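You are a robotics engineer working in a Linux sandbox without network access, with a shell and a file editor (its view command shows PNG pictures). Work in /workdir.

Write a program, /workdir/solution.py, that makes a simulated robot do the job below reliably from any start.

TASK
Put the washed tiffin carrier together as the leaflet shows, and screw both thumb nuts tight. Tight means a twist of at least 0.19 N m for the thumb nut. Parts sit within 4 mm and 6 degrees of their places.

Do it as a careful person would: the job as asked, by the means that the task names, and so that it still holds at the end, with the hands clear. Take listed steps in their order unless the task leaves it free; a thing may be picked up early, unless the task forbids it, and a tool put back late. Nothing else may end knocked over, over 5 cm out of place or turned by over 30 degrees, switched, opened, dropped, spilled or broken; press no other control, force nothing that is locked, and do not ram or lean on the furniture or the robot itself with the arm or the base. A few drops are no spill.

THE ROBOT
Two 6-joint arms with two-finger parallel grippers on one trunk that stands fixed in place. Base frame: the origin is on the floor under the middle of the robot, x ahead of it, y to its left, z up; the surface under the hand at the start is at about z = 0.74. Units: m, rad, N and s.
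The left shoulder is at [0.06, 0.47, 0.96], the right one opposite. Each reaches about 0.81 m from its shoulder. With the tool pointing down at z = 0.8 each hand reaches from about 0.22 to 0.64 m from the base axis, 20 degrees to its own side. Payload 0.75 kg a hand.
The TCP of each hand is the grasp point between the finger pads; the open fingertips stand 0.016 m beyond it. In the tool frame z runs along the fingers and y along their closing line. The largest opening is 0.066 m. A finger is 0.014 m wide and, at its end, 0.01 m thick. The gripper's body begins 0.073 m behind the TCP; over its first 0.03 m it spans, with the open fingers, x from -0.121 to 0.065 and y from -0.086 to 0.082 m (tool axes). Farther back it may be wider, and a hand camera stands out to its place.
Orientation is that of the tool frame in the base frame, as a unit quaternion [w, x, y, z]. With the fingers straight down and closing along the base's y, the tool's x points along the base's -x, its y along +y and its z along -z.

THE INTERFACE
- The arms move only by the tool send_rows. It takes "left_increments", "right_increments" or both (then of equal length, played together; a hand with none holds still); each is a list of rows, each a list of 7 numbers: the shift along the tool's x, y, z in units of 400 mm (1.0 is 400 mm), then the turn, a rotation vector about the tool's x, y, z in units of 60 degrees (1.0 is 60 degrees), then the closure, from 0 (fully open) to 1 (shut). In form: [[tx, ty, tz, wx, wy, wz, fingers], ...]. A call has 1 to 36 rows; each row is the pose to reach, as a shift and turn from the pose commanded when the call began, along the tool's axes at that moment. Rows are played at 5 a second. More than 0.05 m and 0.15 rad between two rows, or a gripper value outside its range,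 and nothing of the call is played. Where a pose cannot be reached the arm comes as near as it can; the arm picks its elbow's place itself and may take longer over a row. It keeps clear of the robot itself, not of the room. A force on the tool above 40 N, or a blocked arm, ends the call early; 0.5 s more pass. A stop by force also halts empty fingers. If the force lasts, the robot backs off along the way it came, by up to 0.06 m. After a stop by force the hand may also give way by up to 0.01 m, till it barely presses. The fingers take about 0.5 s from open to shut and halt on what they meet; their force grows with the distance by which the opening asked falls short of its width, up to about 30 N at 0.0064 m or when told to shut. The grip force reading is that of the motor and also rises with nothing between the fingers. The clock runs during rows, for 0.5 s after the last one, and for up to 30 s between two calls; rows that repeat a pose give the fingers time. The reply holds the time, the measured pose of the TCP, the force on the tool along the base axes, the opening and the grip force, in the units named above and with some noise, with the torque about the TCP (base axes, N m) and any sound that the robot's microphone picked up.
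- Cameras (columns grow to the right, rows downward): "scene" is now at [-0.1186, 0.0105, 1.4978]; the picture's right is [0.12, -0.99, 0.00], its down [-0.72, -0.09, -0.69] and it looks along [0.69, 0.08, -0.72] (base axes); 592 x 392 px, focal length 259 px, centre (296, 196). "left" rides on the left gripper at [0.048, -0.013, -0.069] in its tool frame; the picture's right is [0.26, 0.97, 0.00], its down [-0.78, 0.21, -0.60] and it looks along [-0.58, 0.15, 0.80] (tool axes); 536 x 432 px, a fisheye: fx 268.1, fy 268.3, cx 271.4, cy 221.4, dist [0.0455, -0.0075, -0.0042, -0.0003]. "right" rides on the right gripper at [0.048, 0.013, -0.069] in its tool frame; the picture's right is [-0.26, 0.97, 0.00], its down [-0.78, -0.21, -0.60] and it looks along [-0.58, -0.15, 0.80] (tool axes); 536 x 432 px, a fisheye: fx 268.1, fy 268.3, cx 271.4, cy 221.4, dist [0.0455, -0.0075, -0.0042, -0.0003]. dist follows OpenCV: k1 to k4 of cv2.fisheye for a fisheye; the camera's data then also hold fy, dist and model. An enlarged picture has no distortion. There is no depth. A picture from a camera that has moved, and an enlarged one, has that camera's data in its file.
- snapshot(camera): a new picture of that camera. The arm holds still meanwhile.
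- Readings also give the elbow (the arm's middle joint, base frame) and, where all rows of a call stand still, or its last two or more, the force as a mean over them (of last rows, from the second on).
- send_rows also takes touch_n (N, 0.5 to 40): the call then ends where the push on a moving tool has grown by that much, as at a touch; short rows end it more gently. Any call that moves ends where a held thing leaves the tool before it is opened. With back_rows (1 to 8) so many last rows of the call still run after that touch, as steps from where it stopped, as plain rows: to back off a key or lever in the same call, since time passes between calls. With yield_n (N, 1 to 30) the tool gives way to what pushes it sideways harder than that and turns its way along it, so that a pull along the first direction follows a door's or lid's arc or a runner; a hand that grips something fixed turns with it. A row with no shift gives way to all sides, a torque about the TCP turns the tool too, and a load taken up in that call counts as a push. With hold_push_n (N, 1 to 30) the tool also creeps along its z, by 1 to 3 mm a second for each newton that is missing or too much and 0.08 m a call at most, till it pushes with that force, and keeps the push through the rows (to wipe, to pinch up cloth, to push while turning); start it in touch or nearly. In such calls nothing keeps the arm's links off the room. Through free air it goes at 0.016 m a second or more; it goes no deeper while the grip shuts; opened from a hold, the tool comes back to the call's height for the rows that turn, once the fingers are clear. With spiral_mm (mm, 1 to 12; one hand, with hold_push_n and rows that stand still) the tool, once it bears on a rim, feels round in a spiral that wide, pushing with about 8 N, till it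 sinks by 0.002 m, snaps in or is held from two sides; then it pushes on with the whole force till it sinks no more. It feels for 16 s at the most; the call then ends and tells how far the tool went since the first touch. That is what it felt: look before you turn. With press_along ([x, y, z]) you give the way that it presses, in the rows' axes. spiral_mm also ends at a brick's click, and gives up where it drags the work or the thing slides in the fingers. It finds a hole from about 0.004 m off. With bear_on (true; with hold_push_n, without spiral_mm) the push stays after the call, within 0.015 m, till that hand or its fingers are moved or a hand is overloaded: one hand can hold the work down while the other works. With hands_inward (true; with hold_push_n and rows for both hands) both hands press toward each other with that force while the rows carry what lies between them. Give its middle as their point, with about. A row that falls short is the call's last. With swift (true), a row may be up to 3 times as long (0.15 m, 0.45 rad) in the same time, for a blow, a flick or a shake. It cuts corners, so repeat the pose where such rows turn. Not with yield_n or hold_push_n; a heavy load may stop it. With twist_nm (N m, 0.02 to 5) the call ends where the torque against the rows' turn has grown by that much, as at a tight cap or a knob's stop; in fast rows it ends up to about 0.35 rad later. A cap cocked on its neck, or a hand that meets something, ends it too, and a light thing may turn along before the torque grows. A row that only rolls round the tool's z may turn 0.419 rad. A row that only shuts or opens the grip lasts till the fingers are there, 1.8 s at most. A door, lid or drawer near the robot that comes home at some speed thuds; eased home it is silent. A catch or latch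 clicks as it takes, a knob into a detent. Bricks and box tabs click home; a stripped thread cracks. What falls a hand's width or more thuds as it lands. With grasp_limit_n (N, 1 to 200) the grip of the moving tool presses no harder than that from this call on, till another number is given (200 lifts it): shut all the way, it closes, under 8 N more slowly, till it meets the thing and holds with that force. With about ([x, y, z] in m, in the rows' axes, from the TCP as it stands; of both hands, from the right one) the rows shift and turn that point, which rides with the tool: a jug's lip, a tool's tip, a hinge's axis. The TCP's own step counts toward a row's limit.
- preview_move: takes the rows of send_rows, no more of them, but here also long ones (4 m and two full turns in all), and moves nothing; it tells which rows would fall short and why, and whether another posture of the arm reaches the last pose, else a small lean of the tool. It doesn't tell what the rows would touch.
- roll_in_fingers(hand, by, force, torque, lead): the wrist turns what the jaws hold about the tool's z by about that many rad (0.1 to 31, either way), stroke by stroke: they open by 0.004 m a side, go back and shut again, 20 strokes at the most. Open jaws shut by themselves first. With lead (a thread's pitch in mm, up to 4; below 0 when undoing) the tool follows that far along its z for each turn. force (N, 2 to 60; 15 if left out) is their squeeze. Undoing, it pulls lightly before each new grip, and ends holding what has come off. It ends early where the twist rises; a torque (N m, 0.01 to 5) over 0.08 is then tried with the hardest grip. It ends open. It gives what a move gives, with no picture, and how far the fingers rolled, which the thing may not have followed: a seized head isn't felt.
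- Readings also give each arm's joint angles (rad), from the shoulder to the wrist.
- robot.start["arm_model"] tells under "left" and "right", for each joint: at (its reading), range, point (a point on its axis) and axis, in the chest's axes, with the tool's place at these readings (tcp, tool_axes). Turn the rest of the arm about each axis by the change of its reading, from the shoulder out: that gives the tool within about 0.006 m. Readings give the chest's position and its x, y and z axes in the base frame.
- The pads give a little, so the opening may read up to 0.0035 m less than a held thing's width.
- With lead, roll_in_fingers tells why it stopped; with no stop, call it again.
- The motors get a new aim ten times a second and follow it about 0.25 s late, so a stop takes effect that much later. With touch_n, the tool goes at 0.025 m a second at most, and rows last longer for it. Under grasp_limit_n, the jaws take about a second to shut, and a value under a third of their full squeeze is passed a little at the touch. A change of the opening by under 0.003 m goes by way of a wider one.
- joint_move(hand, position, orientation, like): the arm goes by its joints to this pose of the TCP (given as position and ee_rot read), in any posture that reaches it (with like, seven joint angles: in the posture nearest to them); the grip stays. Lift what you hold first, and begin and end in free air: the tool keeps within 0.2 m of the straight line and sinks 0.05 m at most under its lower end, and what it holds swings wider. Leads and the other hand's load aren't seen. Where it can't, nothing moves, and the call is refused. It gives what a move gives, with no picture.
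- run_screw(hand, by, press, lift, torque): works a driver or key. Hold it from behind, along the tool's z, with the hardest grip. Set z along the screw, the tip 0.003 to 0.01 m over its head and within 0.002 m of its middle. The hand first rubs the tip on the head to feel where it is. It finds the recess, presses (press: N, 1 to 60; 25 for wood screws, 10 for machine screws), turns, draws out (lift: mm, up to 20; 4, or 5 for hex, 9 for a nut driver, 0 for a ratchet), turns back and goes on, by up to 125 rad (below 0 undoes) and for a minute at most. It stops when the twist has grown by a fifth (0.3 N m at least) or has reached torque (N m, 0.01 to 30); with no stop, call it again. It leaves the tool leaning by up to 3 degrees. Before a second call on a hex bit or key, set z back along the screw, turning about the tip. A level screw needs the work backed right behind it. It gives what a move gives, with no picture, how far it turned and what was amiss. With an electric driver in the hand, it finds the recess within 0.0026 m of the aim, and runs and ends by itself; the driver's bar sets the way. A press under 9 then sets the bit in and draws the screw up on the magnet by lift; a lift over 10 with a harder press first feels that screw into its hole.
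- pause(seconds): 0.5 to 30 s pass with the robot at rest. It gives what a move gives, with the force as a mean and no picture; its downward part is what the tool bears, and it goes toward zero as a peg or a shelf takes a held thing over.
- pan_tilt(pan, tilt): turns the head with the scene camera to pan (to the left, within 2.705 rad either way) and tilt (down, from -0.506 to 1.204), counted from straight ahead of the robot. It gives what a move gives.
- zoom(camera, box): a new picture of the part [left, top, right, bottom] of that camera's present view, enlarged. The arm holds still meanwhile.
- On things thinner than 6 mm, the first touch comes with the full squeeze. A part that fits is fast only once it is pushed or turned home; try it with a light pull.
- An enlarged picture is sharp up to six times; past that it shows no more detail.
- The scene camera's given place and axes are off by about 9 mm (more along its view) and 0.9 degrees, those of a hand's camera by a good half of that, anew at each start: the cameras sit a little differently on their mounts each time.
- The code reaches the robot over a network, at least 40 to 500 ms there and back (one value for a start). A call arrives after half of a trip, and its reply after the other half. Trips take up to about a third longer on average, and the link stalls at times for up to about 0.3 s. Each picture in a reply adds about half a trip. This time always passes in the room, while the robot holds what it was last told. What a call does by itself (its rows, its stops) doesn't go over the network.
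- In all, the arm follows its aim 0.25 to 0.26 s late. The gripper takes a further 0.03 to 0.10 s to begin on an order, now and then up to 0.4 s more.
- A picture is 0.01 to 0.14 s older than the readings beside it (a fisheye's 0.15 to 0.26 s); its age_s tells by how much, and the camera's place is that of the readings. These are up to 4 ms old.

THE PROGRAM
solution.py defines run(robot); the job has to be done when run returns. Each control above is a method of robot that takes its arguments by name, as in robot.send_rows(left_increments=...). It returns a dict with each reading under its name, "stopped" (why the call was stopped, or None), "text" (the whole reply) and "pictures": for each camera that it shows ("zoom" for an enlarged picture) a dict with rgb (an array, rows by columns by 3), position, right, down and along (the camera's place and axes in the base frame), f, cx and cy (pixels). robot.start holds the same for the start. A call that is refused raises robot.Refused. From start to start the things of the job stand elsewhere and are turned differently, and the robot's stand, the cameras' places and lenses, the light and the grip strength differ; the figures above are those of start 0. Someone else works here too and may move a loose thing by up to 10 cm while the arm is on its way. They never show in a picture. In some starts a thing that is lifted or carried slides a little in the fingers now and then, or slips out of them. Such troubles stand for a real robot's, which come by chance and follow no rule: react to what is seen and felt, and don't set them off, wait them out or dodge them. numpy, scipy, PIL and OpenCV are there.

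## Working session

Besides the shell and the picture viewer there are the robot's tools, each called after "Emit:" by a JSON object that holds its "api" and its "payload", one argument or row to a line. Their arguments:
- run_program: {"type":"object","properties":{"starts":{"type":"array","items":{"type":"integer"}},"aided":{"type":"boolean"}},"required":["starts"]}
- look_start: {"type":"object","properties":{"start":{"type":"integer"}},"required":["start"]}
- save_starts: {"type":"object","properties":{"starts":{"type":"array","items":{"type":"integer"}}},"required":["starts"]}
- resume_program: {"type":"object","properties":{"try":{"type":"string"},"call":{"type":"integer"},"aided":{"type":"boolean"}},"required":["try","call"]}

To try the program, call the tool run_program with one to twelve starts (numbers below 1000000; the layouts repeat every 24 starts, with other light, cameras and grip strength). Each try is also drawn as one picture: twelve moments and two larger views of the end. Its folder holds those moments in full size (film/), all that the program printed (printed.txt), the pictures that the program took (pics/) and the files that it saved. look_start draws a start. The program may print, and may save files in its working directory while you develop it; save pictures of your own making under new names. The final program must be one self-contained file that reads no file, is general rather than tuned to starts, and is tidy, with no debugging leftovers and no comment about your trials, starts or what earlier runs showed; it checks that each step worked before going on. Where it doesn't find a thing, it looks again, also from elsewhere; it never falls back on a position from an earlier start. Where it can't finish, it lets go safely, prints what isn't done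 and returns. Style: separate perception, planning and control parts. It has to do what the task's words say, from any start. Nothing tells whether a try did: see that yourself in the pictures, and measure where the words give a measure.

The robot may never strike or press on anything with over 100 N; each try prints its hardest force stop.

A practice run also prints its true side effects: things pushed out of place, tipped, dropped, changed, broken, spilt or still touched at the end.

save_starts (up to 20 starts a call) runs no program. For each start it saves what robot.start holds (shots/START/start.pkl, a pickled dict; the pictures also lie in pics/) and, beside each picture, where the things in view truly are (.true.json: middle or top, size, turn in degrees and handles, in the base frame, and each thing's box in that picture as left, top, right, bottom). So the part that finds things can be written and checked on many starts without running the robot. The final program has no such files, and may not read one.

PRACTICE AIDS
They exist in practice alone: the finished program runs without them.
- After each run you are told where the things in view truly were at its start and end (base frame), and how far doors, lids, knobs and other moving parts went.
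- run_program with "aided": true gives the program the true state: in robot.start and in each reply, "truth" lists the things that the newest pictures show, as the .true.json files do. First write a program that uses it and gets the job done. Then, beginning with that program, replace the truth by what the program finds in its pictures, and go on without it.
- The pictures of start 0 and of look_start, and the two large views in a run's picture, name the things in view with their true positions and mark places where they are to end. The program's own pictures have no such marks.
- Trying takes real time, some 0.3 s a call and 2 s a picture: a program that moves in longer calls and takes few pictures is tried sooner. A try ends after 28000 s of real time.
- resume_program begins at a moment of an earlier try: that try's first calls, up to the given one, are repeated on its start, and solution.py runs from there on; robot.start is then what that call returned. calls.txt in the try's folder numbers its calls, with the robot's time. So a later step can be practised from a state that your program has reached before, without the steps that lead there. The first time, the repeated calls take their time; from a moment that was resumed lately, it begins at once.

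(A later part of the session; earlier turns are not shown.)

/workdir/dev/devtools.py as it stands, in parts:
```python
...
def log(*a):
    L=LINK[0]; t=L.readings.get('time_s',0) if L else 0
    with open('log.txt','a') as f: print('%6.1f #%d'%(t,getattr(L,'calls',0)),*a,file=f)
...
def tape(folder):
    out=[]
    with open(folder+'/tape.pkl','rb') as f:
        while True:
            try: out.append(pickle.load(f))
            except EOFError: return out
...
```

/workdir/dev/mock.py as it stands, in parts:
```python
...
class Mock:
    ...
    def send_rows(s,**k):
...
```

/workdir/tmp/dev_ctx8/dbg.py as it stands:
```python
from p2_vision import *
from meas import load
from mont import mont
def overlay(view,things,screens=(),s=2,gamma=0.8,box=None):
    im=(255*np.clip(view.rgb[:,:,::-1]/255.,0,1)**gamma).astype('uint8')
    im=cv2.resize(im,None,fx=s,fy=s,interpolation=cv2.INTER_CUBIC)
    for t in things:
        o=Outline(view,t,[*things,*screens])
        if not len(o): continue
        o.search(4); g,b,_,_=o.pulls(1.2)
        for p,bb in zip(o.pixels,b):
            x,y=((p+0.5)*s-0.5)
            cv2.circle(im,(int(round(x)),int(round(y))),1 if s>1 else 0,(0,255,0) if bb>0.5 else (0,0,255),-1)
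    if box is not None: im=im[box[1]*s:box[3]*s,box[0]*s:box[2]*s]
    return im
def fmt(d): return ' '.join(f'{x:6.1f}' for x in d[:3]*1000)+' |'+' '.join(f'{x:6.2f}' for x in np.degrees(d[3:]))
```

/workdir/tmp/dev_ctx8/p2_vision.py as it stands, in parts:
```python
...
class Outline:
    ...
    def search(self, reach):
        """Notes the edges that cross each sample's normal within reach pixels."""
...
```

```bash
cd /workdir/dev; grep -n "NUT_GRIP\|NUT_MIDDLE\|FOOT_TOP\|NUT_TOP\|NUT_RADIUS" p3_parts.py | head -8; grep -n -A22 "def hand_shape" p3_parts.py | cut -c1-200; cat > stead.py <<'E'
import sys,re,numpy as np, devtools as D
from scipy.spatial.transform import Rotation
OFF={('31',3),('37',2),('81',2),('81',4),('90',1)}
for s in sys.argv[2:]:
    run='/workdir/runs/%s_start%s'%(sys.argv[1],s); T=D.tape(run); ph=[]; L=open(run+'/log.txt').read().split('\n')
    for line in L:
        if m:=re.search(r'#(\d+) X phase (\d)',line): ph.append([int(m[2]),int(m[1]),None,None])
        if m:=re.search(r'#(\d+) X ([LR]) o',line): ph[-1][2:]=int(m[1]),m[2]
    for p,lo,hi,side in ph[:4]:
        o='right' if side=='L' else 'left'; g=[i for i in range(lo,hi) if T[i][1].get('grasp_limit_n')==8][0]
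        at=[l.split('at nut')[1] for l in L if 'at nut' in l and lo<int(l.split('#')[1].split()[0])<g][-1]
        W=[T[i][2] for i in range(g,hi) if T[i][0]=='send_rows']
        w=np.array([r[o+'_gripper_width'] for r in W])*1000; F=np.array([r[o+'_force'] for r in W]); ff=np.array([r[o+'_finger_force'] for r in W])
        print(s,p,side,'OFF' if (s,p) in OFF else '   ','w0 %.1f w %.2f'%(w[0],np.median(w)),'ff %.1f'%np.median(ff),'F',np.median(F,0).round(0),at)
E
python stead.py 035 25 31 37 48 54 76 77 81 82 90
```

```text
11:FOOT_TOP, BAR_Z = 3 * MM, 61.7 * MM
12:NUT_TOP, NUT_MIDDLE, NUT_RADIUS, NUT_GRIP = 17 * MM, 11.5 * MM, 12.7 * MM, 23 * MM
76:        shape.circle(EX * k * ROD_X + EZ * FOOT_TOP, 4.05 * MM, weight=2)
89:        shape.circle(mm(0, 0, z), NUT_RADIUS, shade=CONTOUR)
90:    shape.limb(mm(0, 0, 6), mm(0, 0, 16), NUT_RADIUS + 0.2 * MM, shade=1)
91:    shape.circle(EZ * NUT_TOP, 3.3 * MM, shade=1, weight=3)
148:           (on_side(90 * DEG, NUT_RADIUS, 11 * MM), 2 * np.pi))
165:def hand_shape(opening_mm, side, camera=True):
166-    """The gripper in the tool frame; side is +1 for the left hand and -1 for the right one."""
167-    shape = Shape(mesh=12 * MM)
168-    finger = [(7, -0.5, 18), (-4.5, -0.5, 18), (7, 3, 18), (-4.5, 3, 18), (17, 22, -28), (-20, 22, -28),
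169-              (-31, 4, -55), (-31, 30, -55), (22, 4, -50), (22, 28, -50), (-31, 4, -74), (-31, 30, -74), (18, 30, -74)]
170-    for k in (1, -1):
171-        shape.hull([mm(x, k * (y + opening_mm / 2), z) for x, y, z in finger])
172-    shape.box(mm(-36, -86, -100), mm(26, 86, -73))
173-    shape.box(mm(-40, -38, -150), mm(34, 38, -100))
174-    shape.box(mm(-121, -22, -140), mm(-36, 22, -73))
175-    shape.box(mm(-26, -34, -225), mm(26, 34, -150))
176-    if camera:
177-        shape.box(mm(26, -13 * side - 15, -100), mm(66, -13 * side + 15, -64))
178-    return shape
179-
180-
181-def link_shape():
182-    """The upper arm or the forearm, along z from the elbow."""
183-    shape = Shape(mesh=25 * MM)
184-    shape.cylinder((0, 0), 0.042, -0.03, 0.32)
185-    return shape
186-
187-
25 1 L     w0 25.7 w 25.70 ff 6.6 F [0. 1. 0.]    -1.1    0.4   -0.5 | -0.06  -0.14   0.05
25 2 R     w0 25.6 w 25.10 ff 6.8 F [ 1. -1.  0.]    -0.1    1.3    0.2 | -0.04   0.14  -0.47
25 3 L     w0 25.5 w 25.10 ff 6.9 F [2. 2. 0.]     1.7   -0.4   -0.9 |  0.06   0.67   0.94
25 4 R     w0 25.0 w 25.00 ff 6.6 F [ 1. -1.  0.]     1.0    0.6   -0.2 | -0.05  -0.35  -0.07
31 1 R     w0 25.2 w 24.90 ff 7.8 F [ 0. -0.  0.]    -1.1    0.8   -0.2 |  0.23  -0.04  -0.03
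31 2 L     w0 25.0 w 25.00 ff 8.1 F [0. 1. 0.]     0.1   -0.3   -0.2 | -0.06  -0.22  -0.04
31 3 R OFF w0 26.1 w 25.50 ff 7.1 F [ 0. -0. -0.]    -1.0   -0.5    1.2 |  0.16  -0.32  -0.29
31 4 L     w0 25.5 w 25.50 ff 8.2 F [-0. -2.  0.]    -0.4   -0.7    0.8 | -0.07   0.32  -0.04
37 1 L     w0 25.1 w 24.90 ff 7.4 F [0. 1. 0.]    -1.1    0.4   -1.3 |  0.04   0.15   0.16
37 2 R OFF w0 25.8 w 25.60 ff 7.1 F [ 0. -0.  0.]     0.3   -0.7    1.9 | -0.22  -0.22  -0.15
37 3 L     w0 25.5 w 25.40 ff 7.7 F [ 0. -0.  0.]    -0.7    0.4    0.8 |  0.02   0.14   0.41
37 4 R     w0 26.1 w 24.90 ff 7.6 F [ 0. -0.  0.]    -1.2   -0.2    1.1 |  0.03   0.03  -0.20
48 1 R     w0 25.0 w 24.90 ff 8.1 F [ 0. -0.  0.]     1.0    1.9   -0.4 |  0.29  -0.21   0.31
48 2 L     w0 25.2 w 25.20 ff 8.3 F [0. 1. 0.]    -1.3   -0.6   -0.8 | -0.23   0.29   0.29
48 3 R     w0 25.0 w 25.00 ff 8.4 F [-1. -0.  0.]    -0.8    2.1   -1.3 |  0.27   0.11   0.20
48 4 L     w0 25.1 w 25.10 ff 8.2 F [-1. -0.  0.]     0.7   -0.4   -0.6 |  0.02   0.01  -0.24
54 1 R     w0 24.7 w 24.70 ff 8.6 F [ 1. -1.  0.]    -0.6    1.0   -1.6 | -0.00  -0.20  -0.52
54 2 L     w0 25.5 w 25.50 ff 8.1 F [0. 1. 0.]    -0.5   -1.6    0.7 | -0.30   0.38   0.13
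54 3 R     w0 24.6 w 24.60 ff 8.3 F [ 1. -0.  0.]     0.0    0.0    0.7 |  0.11  -0.29  -0.68
54 4 L     w0 25.6 w 25.60 ff 8.4 F [ 0.  0. -0.]    -0.1   -0.6    1.2 | -0.12   0.04   0.07
76 1 R     w0 25.2 w 25.00 ff 8.0 F [ 1. -1.  0.]    -0.3    0.6    0.0 |  0.14  -0.13  -0.31
76 2 L     w0 25.2 w 25.20 ff 8.1 F [0. 0. 0.]     1.0   -0.4    2.0 |  0.04   0.10   0.05
76 3 R     w0 25.3 w 25.40 ff 7.5 F [-0.  0. -0.]    -1.3    0.2    0.1 | -0.06   0.40   0.02
76 4 L     w0 25.3 w 25.30 ff 8.4 F [-0. -0. -0.]     1.1    0.3    1.2 | -0.15  -0.28  -0.14
77 1 L     w0 25.1 w 25.00 ff 8.1 F [-0.  1.  0.]    -0.0    0.3   -0.4 |  0.02   0.16   0.40
77 2 R     w0 24.9 w 24.90 ff 7.0 F [ 1. -1.  0.]    -0.0   -1.3    2.2 | -0.05   0.27  -0.63
77 3 L     w0 25.0 w 24.90 ff 8.1 F [ 0.  0. -0.]    -0.5   -0.4    1.4 |  0.08  -0.14   0.02
77 4 R     w0 25.1 w 24.80 ff 8.3 F [ 1. -1.  0.]    -0.5   -0.2    0.6 |  0.17  -0.20  -0.44
81 1 L     w0 24.9 w 24.60 ff 6.9 F [0. 0. 0.]     0.5   -0.5   -0.2 | -0.03  -0.21   0.20
81 2 R OFF w0 26.3 w 26.00 ff 5.2 F [ 0.  0. -0.]    -0.3    0.1   -1.2 |  0.10  -0.27  -0.14
81 3 L     w0 25.2 w 25.20 ff 7.1 F [0. 0. 0.]    -0.4    0.3    1.1 | -0.21   0.04   0.10
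81 4 R OFF w0 25.9 w 25.90 ff 8.1 F [-0.  0. -0.]    -2.4    0.8   -1.1 |  0.24   0.06  -0.38
82 1 L     w0 25.2 w 25.20 ff 6.5 F [0. 1. 0.]     0.1   -0.7   -0.7 | -0.17   0.02   0.01
82 2 R     w0 25.3 w 25.30 ff 6.5 F [ 1. -1.  0.]    -0.7   -0.4    0.9 |  0.11   0.23  -0.00
82 3 L     w0 25.0 w 25.00 ff 6.8 F [-0.  0.  0.]     0.9   -1.1   -0.3 | -0.19   0.11   0.25
82 4 R     w0 25.6 w 25.60 ff 6.6 F [ 0. -0. -0.]    -0.8   -1.3    1.3 |  0.02   0.07   0.08
90 1 R OFF w0 25.1 w 25.00 ff 6.6 F [ 1. -1.  0.]     0.1    0.5   -0.5 |  0.23  -0.07  -0.37
90 2 L     w0 25.4 w 25.50 ff 6.5 F [ 1.  1. -0.]    -0.3    0.5    1.2 |  0.07   0.23  -0.43
90 3 R     w0 24.6 w 24.50 ff 6.6 F [-1.  1.  0.]     1.0    0.4   -0.2 |  0.13  -0.21  -0.59
90 4 L     w0 25.4 w 25.40 ff 6.5 F [-1. -0. -0.]    -1.6   -0.6   -0.2 | -0.04  -0.06   0.02
```

```bash
cd /workdir/runs; for d in 031_* 032_* 035_*; do echo "$d L$(( ${d#*start} % 24 )): $(grep -E "TROUBLE" $d/log.txt | grep -v "X TROUBLE" | sed -E 's/^ *[0-9.]+ //; s/TROUBLE //; s/the //g; s/stopped in row [0-9]+ \((left|right) hand\): //; s/; commanded.*//' | cut -c1-75 | tr '\n' '|')"; done; cat ../dev/tp.sh; cat ../dev/t_plan.py | cut -c1-250
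```

```text
031_start25 L1: #559 nut did not come tight on handle|#589 left arm was stopped: held thing left tool|#651 nut did not come tight on handle|#695 nut did not come tight on handle|#740 nut did not come tight on handle|
031_start31 L7: #80 frame did not stay where it was put|
031_start35 L11: #345 a nut was not found|#366 a nut was not found|#645 nut did not come tight on handle|
031_start37 L13: #556 nut did not come tight on handle|
031_start48 L0: #532 nut did not come tight on handle|
031_start50 L2: #244 fingers missed nut|#274 no hand can bring nut to its place|#277 no hand can bring nut to its place|#280 no hand can bring nut to its place|#283 no hand can bring nut to its place|
031_start54 L6: #579 nut did not come tight on handle|#616 right arm was stopped: held thing left tool|
031_start63 L15: #48 fingers missed nut|#73 fingers missed nut|#98 fingers missed nut|#172 frame did not stay where it was put|#241 tin did not go on to rods|
032_start75 L3: #123 right arm was stopped: held thing left tool|#190 tin did not go on to rods|#271 tin did not go on to rods|#455 left arm was stopped: held thing left tool|#470 left arm was stopped: held thing left tool|#839 left arm was stopped: held thing left tool|
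032_start76 L4: #665 carrier or its nut is not where it was|
032_start77 L5: #472 left arm was stopped: held thing left tool|
032_start80 L8: #534 left arm was stopped: held thing left tool|#652 left arm was stopped: held thing left tool|
032_start81 L9: 
032_start82 L10: #147 left arm was stopped: held thing left tool|#615 left arm was stopped: held thing left tool|
032_start84 L12: 
032_start86 L14: #248 left arm was stopped: held thing left tool|#686 left arm was stopped: held thing left tool|
032_start88 L16: #350 nut is not where it was|
032_start89 L17: #181 tin did not go on to rods|
032_start90 L18: 
032_start95 L23: #270 left arm was stopped: held thing left tool|
035_start25 L1: 
035_start31 L7: #244 there is no clear way for right arm|
035_start37 L13: 
035_start48 L0: 
035_start54 L6: 
035_start76 L4: 
035_start77 L5: 
035_start80 L8: #353 fingers missed nut|#452 not found|#550 not found|#648 not found|
035_start81 L9: 
035_start82 L10: #179 right arm was stopped: held thing left tool|
035_start90 L18: 
035_start95 L23: #109 left arm was stopped: held thing left tool|#173 right arm was stopped: held thing left tool|#422 handle did not go on to rods|#505 nut or frame is not where it should be|
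#!/bin/bash
# tp.sh layouts... : runs t_plan on two cores
export OMP_NUM_THREADS=1 OPENBLAS_NUM_THREADS=1; cd /workdir/dev
printf '%s\n' "$@" | xargs -P 2 -I{} sh -c 'timeout 400 python3 t_plan.py {} 2>&1 | tail -14'
import sys,time,io,contextlib; from fake import *; from p9_job import *; from dbg import *
NAMES={'carrier frame':FRAME,'food tin':TIN,'tin lid':LID,'carrying handle':HANDLE,'thumb nut':NUT}
def truth_scene(s,S):
    R=Fake(s)
    T=list(R.D['truth']); T+=[t for t in R.truth if all(norm(np.subtract(t['centre'],u['centre']))>0.01 for u in T)]
    for t in T:
        c=np.array(t['centre'],float); yaw=t.get('yaw',0)*DEG
        if 'board' in t['name']: S.board.pose=upright(c[0],c[1],0.75,wrap(yaw,np.pi/2))
        if 'leaflet' in t['name']: S.leaflet.pose=upright(c[0],c[1],0.74,wrap(yaw,np.pi/2))
        k=NAMES.get(t['name'])
        if k is None: continue
        p=[p for p in S.parts if p.kind is k and p.pose is None][0]; Rm=rot(EZ*yaw)
        if t['tilt']>5: Rm=rot(EY*np.pi/2)@rot(EZ*np.pi/2) if k is HANDLE else rot(-EY*t['tilt']*DEG)@rot(-EZ*np.pi/2)
        p.pose=pose(c-Rm[:,2]*t['size'][2]/2,Rm)
    if S.leaflet.pose is None: S.leaflet.pose=upright(0.78,S.board.pose[1,3],0.74)
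    S.set_order(S.tins)
class Kin(Fake):
    def __init__(s,n): super().__init__(n); s.job=None; s.rows=0
    def joint_move(s,**k): return {'stopped':None}
def play(self,commands,closures=None,**o):
    L=self.link; L.robot.rows+=len(commands); c=commands[-1]; q=self.linkage.joints(c); t=self.linkage.tool(q-self.SAG*self.linkage.weight(q,self.error.load))
    assert self.linkage.room(self.linkage.joints(commands)).min()>-0.05,'out of range'
    x,y,z,w=Rotation.from_matrix(t[:3,:3]).as_quat(); L.readings[self.name+'_position']=t[:3,3]; L.readings[self.name+'_ee_rot']=[w,x,y,z]; self.command=c
    if closures is not None: self.closure=closures[-1]
    w=(1-self.closure)*WIDEST; L.readings[self.name+'_gripper_width']=w if w>0.001 else W[0]
    L.readings[self.name+'_wrist_torque']=[0,0,0.5*(w<0.001)]
    if self.held: self.held.pose=self.pose@self.in_hand
W=[0.005]; p_tilt=lambda n:n.kind is not NUT or tilt_of(n.pose)>0.1
Arm.play=play; Eyes.observe=lambda s,arms,focus=(),head=False:[1.0]*len(focus); DEV.checkpoint=lambda j:0; DEV.log=lambda *a:0
def examine(s,arm,part):
    W[0]={NUT:0.0245,LID:0.0225,HANDLE:0.01}.get(part.kind,0.005); return True
Eyes.examine=examine
def see(s,arms,nut): s.scene.follow_frame()
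Job.see_stack=see
_take=Job.approach
def take(s,part,plan):
    t=_take(s,part,plan); TAKES.append('%s%s:%.1f'%(part.name[0].upper() if not t.seats else part.name[0],t.arm.name[0],t.cost)); return t
Job.approach=take; TAKES=[]
if __name__=='__main__':
  for s in map(int,sys.argv[1:]):
    R=Kin(s%24); job=Job(R); S=job.scene; truth_scene(s%24,S); t=time.time()
    if s>=24:
        g=np.random.default_rng(s); N=upright(*g.normal(0,[0.009,0.005,0,0.8*DEG]))
        for n in [S.board,S.leaflet,S.trunk]+S.parts: n.pose=N@n.pose
        S.trunk.pose=shifted(S.trunk.pose,EX*g.normal(0.003,0.003))
        for n in S.parts: n.pose=shifted(n.pose,g.normal(0,[0.001,0.001,0.0005*(p_tilt(n))]))
        for a in job.arms: a.error.weights=g.normal(size=len(a.error.weights))*0.8; a.error.weights[9:15]=np.r_[N[:3,3],0,0,yaw_of(N)]/a.error.DEVIATIONS[9:15]
    for a in job.arms: a.fix_command(); a.follow(a.joints_for(parking(a)[None]))
    buf=io.StringIO(); res='ok'
    with contextlib.redirect_stdout(buf):
        try: job.assemble(); job.withdraw()
        except Trouble as e: res='FAIL %s (%d undone)'%(e,len(job.left_undone()))
    if res!='ok':
        from st import why
        p=[p for p in S.sequence() if not p.seated][0]; why(job,p,p.pose); print('stopovers',job.planner.stopovers(p)[::len(p.kind.stances(30*DEG,True)),:2,3].round(2).tolist())
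    out=buf.getvalue(); open(f'/workdir/tmp/plan{s}.txt','w').write(out); import re
    P=[(l.split()[1][0],len(re.findall(r'\(\d, ',l)),max(map(float,re.findall(r'float64\(([\d.]+)',l)))) for l in out.split('\n') if l.startswith('   take')]
    print(s,res,'%ds rows %d'%(time.time()-t,R.rows),S.frame.pose[:2,3].round(2),round(wrap(yaw_of(S.frame.pose)-np.pi/2,np.pi)/DEG),' '.join(TAKES),flush=True); TAKES.clear()
```

```bash
cd /workdir/dev; python - <<'E'
import devtools as D, numpy as np
for run,calls in (('032_start80',(534,652)),('032_start82',(147,615)),('032_start86',(248,686)),('032_start77',(472,)),('032_start75',(455,470,839)),('031_start54',(616,)),('032_start95',(270,))):
    T=D.tape('/workdir/runs/'+run); L=open('/workdir/runs/'+run+'/log.txt').read().split('\n')
    for c in calls:
        n,a,r=T[c]; k=[k for k in a if 'incr' in k][0]; rows=np.array(a[k]); h=k.split('_')[0]
        last=[l for l in L if '=====' in l and int(l.split('#')[1].split()[0])<c][-1].split('=====')[1]
        print(run,c,last,h,len(rows),'clos',rows[:,6].round(2).tolist()[:12],'shift',(rows[-1,:3]*400).round(),r['stopped'][:20],'w %.1f'%(r[h+'_gripper_width']*1000),np.round(r[h+'_position'],2))
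E
```

```text
032_start80 534  tighten left 2 clos [1.0, 1.0] shift [ 0. -0.  0.] stopped in row 2 (le w 0.2 [0.41 0.09 0.94]
032_start80 652  tighten left 2 clos [1.0, 1.0] shift [ 0. -0.  0.] stopped in row 2 (le w 0.0 [0.42 0.09 0.94]
032_start82 147  tin left 36 clos [1.0, 1.0, 1.0, 1.0, 1.0, 1.0, 1.0, 1.0, 1.0, 1.0, 1.0, 1.0] shift [ 167.   74. -191.] stopped in row 10 (l w 0.0 [0.37 0.13 0.94]
032_start82 615  tighten left 2 clos [1.0, 1.0] shift [-0. -0.  0.] stopped in row 2 (le w 0.1 [0.37 0.06 0.94]
032_start86 248  handle left 17 clos [1.0, 1.0, 1.0, 1.0, 1.0, 1.0, 1.0, 1.0, 1.0, 1.0, 1.0, 1.0] shift [-162.  -74. -215.] stopped in row 9 (le w 0.0 [0.5  0.05 1.  ]
032_start86 686  tighten left 2 clos [1.0, 1.0] shift [0. 0. 0.] stopped in row 2 (le w 0.0 [0.43 0.08 0.94]
032_start77 472  tighten left 2 clos [1.0, 1.0] shift [0. 0. 0.] stopped in row 2 (le w 0.0 [0.39 0.09 0.94]
032_start75 455  handle left 9 clos [1.0, 1.0, 1.0, 1.0, 1.0, 1.0, 1.0, 1.0, 1.0] shift [ 16. -12. -37.] stopped in row 9 (le w 0.0 [0.57 0.04 0.85]
032_start75 470  handle left 9 clos [1.0, 1.0, 1.0, 1.0, 1.0, 1.0, 1.0, 1.0, 1.0] shift [-15.  12. -37.] stopped in row 9 (le w 0.3 [0.58 0.04 0.85]
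032_start75 839  tighten left 2 clos [1.0, 1.0] shift [ 0. -0.  0.] stopped in row 2 (le w 0.0 [0.39 0.07 0.94]
031_start54 616  tighten right 2 clos [1.0, 1.0] shift [0. 0. 0.] stopped in row 2 (ri w 0.1 [ 0.41 -0.08  0.94]
032_start95 270  handle left 9 clos [1.0, 1.0, 1.0, 1.0, 1.0, 1.0, 1.0, 1.0, 1.0] shift [ -9.  11. -38.] stopped in row 9 (le w 0.0 [0.47 0.31 0.85]
```

```bash
cd /workdir/dev; python - <<'E'
import devtools as D, numpy as np
for run,c in (('032_start80',534),('032_start77',472),('031_start54',616)):
    T=D.tape('/workdir/runs/'+run); print(run)
    for i in range(c-9,c+4):
        n,a,r=T[i]
        if n not in('send_rows','joint_move'): continue
        k=[k for k in a if 'incr' in k]; rows=np.array(a[k[0]]) if k else np.zeros((1,7))
        N=sorted([t['centre'] for t in r['truth'] if t['name']=='thumb nut'],key=lambda c:-c[1])
        print(i,n,k and k[0][0],len(rows),'cl %.2f'%rows[-1,6],{k:v for k,v in a.items() if k=='grasp_limit_n'},'wL %.1f wR %.1f'%(r['left_gripper_width']*1000,r['right_gripper_width']*1000),'ff',r['left_finger_force'],r['right_finger_force'],np.round(r['left_position'],3),np.round(r['right_position'],3),N,r['time_s'])
E
ls /workdir/runs/032_start80/ov | head -0; grep -n -B12 -A3 "TROUBLE" /workdir/runs/032_start80/log.txt | sed -n 1,16p | cut -c1-160
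```

```text
032_start80
525 send_rows l 2 cl 0.48 {} wL 34.0 wR 25.6 ff 0.0 7.8 [0.398 0.075 0.941] [ 0.368 -0.075  0.942] [[0.396, 0.074, 0.927], [0.366, -0.071, 0.927]] 1203.1
526 send_rows l 8 cl 1.00 {} wL 24.8 wR 25.6 ff 30.8 7.3 [0.398 0.075 0.941] [ 0.368 -0.074  0.942] [[0.396, 0.074, 0.927], [0.366, -0.071, 0.927]] 1206.1
527 send_rows l 2 cl 1.00 {} wL 24.9 wR 25.6 ff 30.9 7.4 [0.398 0.075 0.941] [ 0.368 -0.074  0.942] [[0.396, 0.074, 0.927], [0.366, -0.071, 0.927]] 1207.4
528 send_rows l 2 cl 1.00 {} wL 24.1 wR 25.6 ff 31.4 7.7 [0.399 0.076 0.941] [ 0.367 -0.074  0.942] [[0.396, 0.074, 0.927], [0.366, -0.071, 0.927]] 1208.6
529 send_rows l 8 cl 1.00 {} wL 24.7 wR 25.6 ff 31.3 7.4 [0.4   0.077 0.941] [ 0.367 -0.074  0.942] [[0.399, 0.074, 0.927], [0.366, -0.07, 0.927]] 1211.8
530 send_rows l 2 cl 1.00 {} wL 24.5 wR 25.6 ff 31.3 7.5 [0.401 0.078 0.941] [ 0.367 -0.074  0.942] [[0.398, 0.074, 0.927], [0.365, -0.07, 0.927]] 1213.1
531 send_rows l 2 cl 1.00 {} wL 23.8 wR 25.6 ff 30.9 7.8 [0.404 0.08  0.942] [ 0.367 -0.074  0.942] [[0.397, 0.074, 0.928], [0.365, -0.07, 0.927]] 1214.3
532 send_rows l 8 cl 1.00 {} wL 24.2 wR 25.6 ff 31.0 7.3 [0.403 0.08  0.941] [ 0.366 -0.074  0.942] [[0.401, 0.073, 0.927], [0.365, -0.07, 0.927]] 1217.5
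533 send_rows l 2 cl 1.00 {} wL 22.9 wR 25.6 ff 30.7 7.5 [0.406 0.083 0.941] [ 0.366 -0.074  0.942] [[0.401, 0.073, 0.927], [0.365, -0.07, 0.927]] 1218.7
534 send_rows l 2 cl 1.00 {} wL 0.2 wR 25.6 ff 24.0 7.9 [0.411 0.089 0.941] [ 0.366 -0.075  0.942] [[0.399, 0.073, 0.928], [0.365, -0.071, 0.927]] 1220.4
535 joint_move [] 1 cl 0.00 {} wL 0.2 wR 25.6 ff 24.0 7.3 [0.41  0.089 0.941] [ 0.366 -0.075  0.942] [[0.399, 0.073, 0.928], [0.365, -0.071, 0.927]] 1221.4
536 send_rows l 2 cl 0.72 {'grasp_limit_n': 200} wL 18.1 wR 25.6 ff 0.1 7.9 [0.411 0.088 0.942] [ 0.366 -0.075  0.942] [[0.399, 0.073, 0.928], [0.365, -0.071, 0.927]] 1222.8
537 send_rows l 11 cl 0.72 {} wL 18.1 wR 25.6 ff 0.1 7.8 [0.41  0.088 1.006] [ 0.366 -0.074  0.942] [[0.399, 0.073, 0.928], [0.365, -0.071, 0.927]] 1225.9
032_start77
463 send_rows l 4 cl 0.48 {} wL 33.5 wR 25.5 ff 0.1 8.0 [0.381 0.078 0.939] [ 0.353 -0.081  0.936] [[0.379, 0.068, 0.927], [0.354, -0.078, 0.927]] 1013.1
464 send_rows l 2 cl 0.48 {} wL 33.5 wR 25.5 ff 0.1 8.4 [0.381 0.077 0.939] [ 0.353 -0.081  0.936] [[0.379, 0.068, 0.927], [0.354, -0.078, 0.927]] 1014.2
465 send_rows l 2 cl 0.48 {} wL 33.5 wR 25.5 ff 0.1 8.5 [0.382 0.078 0.939] [ 0.353 -0.081  0.936] [[0.379, 0.068, 0.927], [0.354, -0.078, 0.927]] 1015.3
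466 send_rows l 2 cl 0.48 {} wL 33.5 wR 25.5 ff 0.1 8.5 [0.382 0.079 0.939] [ 0.353 -0.081  0.936] [[0.379, 0.068, 0.927], [0.354, -0.078, 0.927]] 1016.4
467 send_rows l 8 cl 1.00 {} wL 24.7 wR 25.5 ff 32.8 8.6 [0.382 0.079 0.939] [ 0.353 -0.081  0.936] [[0.379, 0.068, 0.927], [0.353, -0.078, 0.927]] 1019.4
468 send_rows l 2 cl 1.00 {} wL 24.7 wR 25.5 ff 32.7 8.6 [0.382 0.079 0.939] [ 0.352 -0.081  0.936] [[0.379, 0.068, 0.927], [0.353, -0.077, 0.927]] 1020.5
469 send_rows l 2 cl 1.00 {} wL 24.5 wR 25.5 ff 32.8 8.4 [0.384 0.08  0.94 ] [ 0.352 -0.081  0.936] [[0.378, 0.069, 0.927], [0.353, -0.077, 0.927]] 1021.6
470 send_rows l 8 cl 1.00 {} wL 24.3 wR 25.5 ff 32.5 8.9 [0.384 0.08  0.94 ] [ 0.352 -0.08   0.936] [[0.382, 0.068, 0.928], [0.352, -0.077, 0.927]] 1024.7
471 send_rows l 2 cl 1.00 {} wL 23.4 wR 25.5 ff 32.8 8.5 [0.387 0.083 0.94 ] [ 0.351 -0.08   0.936] [[0.383, 0.068, 0.927], [0.352, -0.077, 0.927]] 1025.8
472 send_rows l 2 cl 1.00 {} wL 0.0 wR 25.5 ff 22.4 8.3 [0.393 0.09  0.94 ] [ 0.352 -0.081  0.936] [[0.379, 0.068, 0.927], [0.353, -0.077, 0.927]] 1027.2
473 joint_move [] 1 cl 0.00 {} wL 0.0 wR 25.5 ff 22.1 8.5 [0.392 0.091 0.94 ] [ 0.352 -0.08   0.936] [[0.38, 0.068, 0.927], [0.353, -0.077, 0.927]] 1028.1
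474 send_rows l 2 cl 0.73 {'grasp_limit_n': 200} wL 18.0 wR 25.5 ff 0.1 8.3 [0.394 0.09  0.94 ] [ 0.352 -0.08   0.936] [[0.38, 0.068, 0.927], [0.353, -0.077, 0.927]] 1029.4
475 send_rows l 11 cl 0.73 {} wL 18.0 wR 25.5 ff 0.0 8.4 [0.392 0.089 1.005] [ 0.352 -0.08   0.936] [[0.38, 0.068, 0.927], [0.353, -0.077, 0.927]] 1032.3
031_start54
607 send_rows r 2 cl 1.00 {} wL 25.3 wR 25.0 ff 8.3 33.2 [0.436 0.079 0.939] [ 0.403 -0.073  0.939] [[0.434, 0.073, 0.927], [0.403, -0.071, 0.928]] 1216.1
608 send_rows r 2 cl 1.00 {} wL 25.3 wR 25.0 ff 7.9 32.7 [0.436 0.079 0.939] [ 0.402 -0.072  0.939] [[0.434, 0.073, 0.927], [0.402, -0.071, 0.927]] 1217.2
609 send_rows r 8 cl 1.00 {} wL 25.3 wR 24.3 ff 7.4 32.7 [0.436 0.08  0.939] [ 0.403 -0.071  0.939] [[0.434, 0.074, 0.927], [0.402, -0.07, 0.927]] 1220.3
610 send_rows r 2 cl 1.00 {} wL 25.3 wR 24.3 ff 7.5 33.5 [0.436 0.08  0.939] [ 0.402 -0.07   0.939] [[0.434, 0.074, 0.927], [0.401, -0.07, 0.927]] 1221.4
611 send_rows r 2 cl 1.00 {} wL 25.3 wR 25.0 ff 7.2 33.2 [0.437 0.08  0.939] [ 0.401 -0.069  0.938] [[0.434, 0.075, 0.927], [0.401, -0.069, 0.927]] 1222.5
612 send_rows r 8 cl 1.00 {} wL 25.3 wR 25.0 ff 7.1 33.2 [0.437 0.08  0.939] [ 0.401 -0.07   0.939] [[0.435, 0.075, 0.927], [0.401, -0.069, 0.927]] 1225.7
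613 send_rows r 2 cl 1.00 {} wL 25.3 wR 24.2 ff 7.2 32.5 [0.437 0.081 0.939] [ 0.4   -0.07   0.939] [[0.435, 0.075, 0.927], [0.4, -0.069, 0.927]] 1226.7
614 send_rows r 2 cl 1.00 {} wL 25.5 wR 24.8 ff 7.0 33.2 [0.438 0.081 0.939] [ 0.4   -0.069  0.939] [[0.435, 0.075, 0.927], [0.4, -0.068, 0.927]] 1227.8
615 send_rows r 8 cl 1.00 {} wL 25.5 wR 24.4 ff 6.4 33.0 [0.438 0.081 0.938] [ 0.401 -0.074  0.938] [[0.435, 0.076, 0.927], [0.4, -0.068, 0.928]] 1230.9
616 send_rows r 2 cl 1.00 {} wL 25.4 wR 0.1 ff 7.8 25.7 [0.441 0.085 0.939] [ 0.406 -0.08   0.941] [[0.439, 0.082, 0.926], [0.412, -0.063, 0.933]] 1232.5
617 send_rows l 2 cl 0.34 {'grasp_limit_n': 200} wL 43.5 wR 0.1 ff 0.0 25.5 [0.441 0.085 0.939] [ 0.406 -0.081  0.941] [[0.437, 0.082, 0.926], [0.411, -0.064, 0.932]] 1233.8
618 send_rows l 11 cl 0.34 {} wL 43.5 wR 0.1 ff 0.0 25.7 [0.454 0.128 0.991] [ 0.407 -0.082  0.941] [[0.436, 0.081, 0.927], [0.412, -0.065, 0.931]] 1236.8
619 joint_move [] 1 cl 0.00 {} wL 43.5 wR 0.1 ff 0.0 25.6 [0.453 0.128 0.991] [ 0.407 -0.083  0.941] [[0.436, 0.081, 0.927], [0.412, -0.065, 0.931]] 1237.7
647-1191.0 #518    truth carrier frame [0.381, 0.002, 0.841] 78.0 0 [0.75, 0.931]
648-1195.9 #521    picture 283
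649-1195.9 #521    picture 284
650-1195.9 #521 obs left surprise   -0.6   -0.0   -0.3 |  0.01  -0.14  -0.02 fit 0.69 of 580 [0.64 0.8 ]
651-1195.9 #521 stack [0.64 0.8 ] nut z 167.4
652-1195.9 #521    truth thumb nut [0.396, 0.074, 0.927] -86.0 0 [0.919, 0.936]
653-1195.9 #521    truth carrier frame [0.381, 0.002, 0.841] 78.0 0 [0.75, 0.931]
654-1195.9 #521 at nut   -0.9    0.2   -0.5 |  0.18   0.15  -0.09
655-1208.6 #528 stroke 0 of 7 friction 0.05 [0.35 0.32 0.28]
656-1208.6 #528    truth thumb nut [0.396, 0.074, 0.927] -113.0 0 [0.919, 0.936]
657-1214.3 #531 stroke 1 of 7 friction 0.05 [0.25 0.4  0.27]
658-1214.3 #531    truth thumb nut [0.397, 0.074, 0.928] -118.0 0 [0.919, 0.936]
659:1220.4 #534 TROUBLE the left arm was stopped: stopped in row 2 (left hand): the held thing left the tool; the commanded pose is now the measured one
660-1241.3 #544    picture 285
661-1241.3 #544 stack at [ 0.362 -0.007  0.752] 0.83
662-1241.3 #544    picture 286
```

```bash
cd /workdir; cat > solution.py <<'E'
import numpy as np
def show(tag, r):
    print(tag, r['stopped'], r['right_position'], r['right_force'], r['right_wrist_torque'], r['right_joint angles'][-1], [k for k in r if not k.startswith(('left','right','chest','head','truth','pictures','text','stopped','time'))])
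def run(robot):
    r = robot.send_rows(right_increments=[[0,0,0.1*k,0,0,0,0.3] for k in range(1,6)]); show('down', r)
    r = robot.send_rows(right_increments=[[0,0,0,0,0,k*0.12,0.3] for k in range(1,8)], twist_nm=0.05); show('free', r)
    r = robot.send_rows(right_increments=[[0,0,0,0,0,-k*0.12,0.3] for k in range(1,8)], twist_nm=0.02); show('free back', r)
    r = robot.send_rows(right_increments=[[0,0,0.02*k,0,0,0,0.3] for k in range(1,8)], touch_n=8); show('touch', r)
    r = robot.send_rows(right_increments=[[0,0,0.004*k,0,0,0,0.3] for k in range(1,6)]); show('press', r)
    for t in (0.03, 0.06, 0.1, 0.15):
        r = robot.send_rows(right_increments=[[0,0,0,0,0,k*0.12,0.3] for k in range(1,4)], twist_nm=t); show('twist %s' % t, r)
        if t == 0.03: print(r['text'])
    r = robot.send_rows(right_increments=[[0,0,-0.05*k,0,0,0,0.3] for k in range(1,5)]); show('up', r)
E
```

```text
(no output)
```

Emit:
{"api": "run_program", "payload": {
  "starts": [0],
  "aided": true
}}

```text
start 0: the program ran to its end; ended at 18 s after 10 calls; force stops 0; side effects: none; picture: runs/036_start0/film.png
truly, at the start (base frame, m): carrier frame middle [0.379, 0.065, 0.841], turned -90.0 degrees; food tin middle [0.56, -0.151, 0.777], turned 89.0 degrees; food tin middle [0.264, 0.29, 0.777], turned -68.0 degrees; food tin middle [0.539, 0.342, 0.777], turned 63.0 degrees; tin lid middle [0.274, -0.193, 0.766], turned 95.0 degrees; carrying handle middle [0.524, 0.065, 0.786], turned -87.0 degrees; thumb nut middle [0.248, -0.093, 0.758], turned 86.0 degrees; thumb nut middle [0.22, 0.145, 0.758], turned -110.0 degrees; brown draining board middle [0.399, 0.065, 0.745], turned -90.0 degrees; tiffin carrier leaflet middle [0.767, 0.111,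 0.873], turned -87.0 degrees
truly, at the end (base frame, m): carrier frame middle [0.385, 0.045, 0.841], turned -66.0 degrees; food tin middle [0.56, -0.151, 0.777], turned 89.0 degrees; food tin middle [0.264, 0.29, 0.777], turned -68.0 degrees; food tin middle [0.539, 0.342, 0.777], turned 63.0 degrees; tin lid middle [0.274, -0.193, 0.766], turned 95.0 degrees; carrying handle middle [0.524, 0.065, 0.786], turned -87.0 degrees; thumb nut middle [0.248, -0.093, 0.758], turned 86.0 degrees; thumb nut middle [0.22, 0.145, 0.758], turned -110.0 degrees; brown draining board middle [0.399, 0.065, 0.745], turned -90.0 degrees; tiffin carrier leaflet middle [0.767, 0.111, 0.873], turned -87.0 degrees
down None [0.3465, -0.0754, 0.8165] [1.2, 0.4, -0.9] [-0.01, 0.0, 0.01] 0.937 []
free None [0.3407, -0.0779, 0.806] [0.5, -2.0, 1.4] [-0.07, 0.03, 0.04] 1.817 []
free back stopped in row 3 (right hand): the torque grew by the amount asked; the commanded pose is now the measured one [0.3424, -0.0784, 0.8059] [-1.0, -0.2, 0.5] [-0.01, 0.07, 0.05] 1.637 []
touch stopped in row 7 (right hand): the force on the tool changed by as much as was asked; the commanded pose now lies on the row's line, as far along as the tool got [0.3448, -0.0747, 0.7669] [-1.1, -0.3, 2.6] [0.09, -0.07, 0.04] 1.641 []
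press None [0.3458, -0.0735, 0.7668] [-3.2, -4.7, 8.1] [0.11, 0.0, -0.03] 1.641 []
twist 0.03 stopped in row 3 (right hand): the torque grew by the amount asked; the commanded pose is now the measured one [0.3445, -0.0722, 0.7667] [0.4, 0.9, 0.8] [0.18, -0.07, -0.14] 1.698 []
time_s: 12.4
left_position: [0.3728, 0.1891, 1.0069]
left_ee_rot: [-0.007, 0.002, 1.0, 0.007]
left_force: [0.0, 0.9, -0.4]
left_wrist_torque: [-0.08, -0.01, 0.0]
left_gripper_width: 0.0662
left_finger_force: 0.0
left_joint angles: [0.731, 0.229, 0.0, 1.449, -0.002, 1.485, 0.728]
left_elbow: [0.1511, 0.3853, 1.2395]
right_position: [0.3445, -0.0722, 0.7667]
right_ee_rot: [0.0, 0.369, 0.929, 0.009]
right_force: [0.4, 0.9, 0.8]
right_wrist_torque: [0.18, -0.07, -0.14]
right_gripper_width: 0.0461
right_finger_force: 0.1
right_joint angles: [0.948, 0.728, 0.0, 1.477, 0.007, 0.922, 1.698]
right_elbow: [0.2041, -0.2722, 1.1451]
right joints allow a turn about the tool's z of: [1.222, -4.712]
chest position: [-0.0001, 0.0001, 0.9599]
chest axes: [[1.0, 0.0, 0.0], [0.0, 1.0, 0.0], [0.0, 0.0, 1.0]]
head pan, tilt: [0.119, 0.81]
stopped in row 3 (right hand): the torque grew by the amount asked; the commanded pose is now the measured one
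twist 0.06 None [0.3442, -0.0731, 0.767] [-0.7, -1.3, 0.4] [0.03, 0.05, 0.03] 2.059 []
twist 0.1 None [0.3439, -0.0738, 0.7668] [-1.9, -2.5, 0.3] [0.02, -0.07, 0.12] 2.435 []
twist 0.15 None [0.3445, -0.0733, 0.7668] [0.3, -0.5, 2.6] [0.08, 0.08, 0.19] 2.813 []
up None [0.3418, -0.0775, 0.8359] [-0.4, -0.4, -3.4] [0.07, -0.02, 0.06] 2.82 []
```

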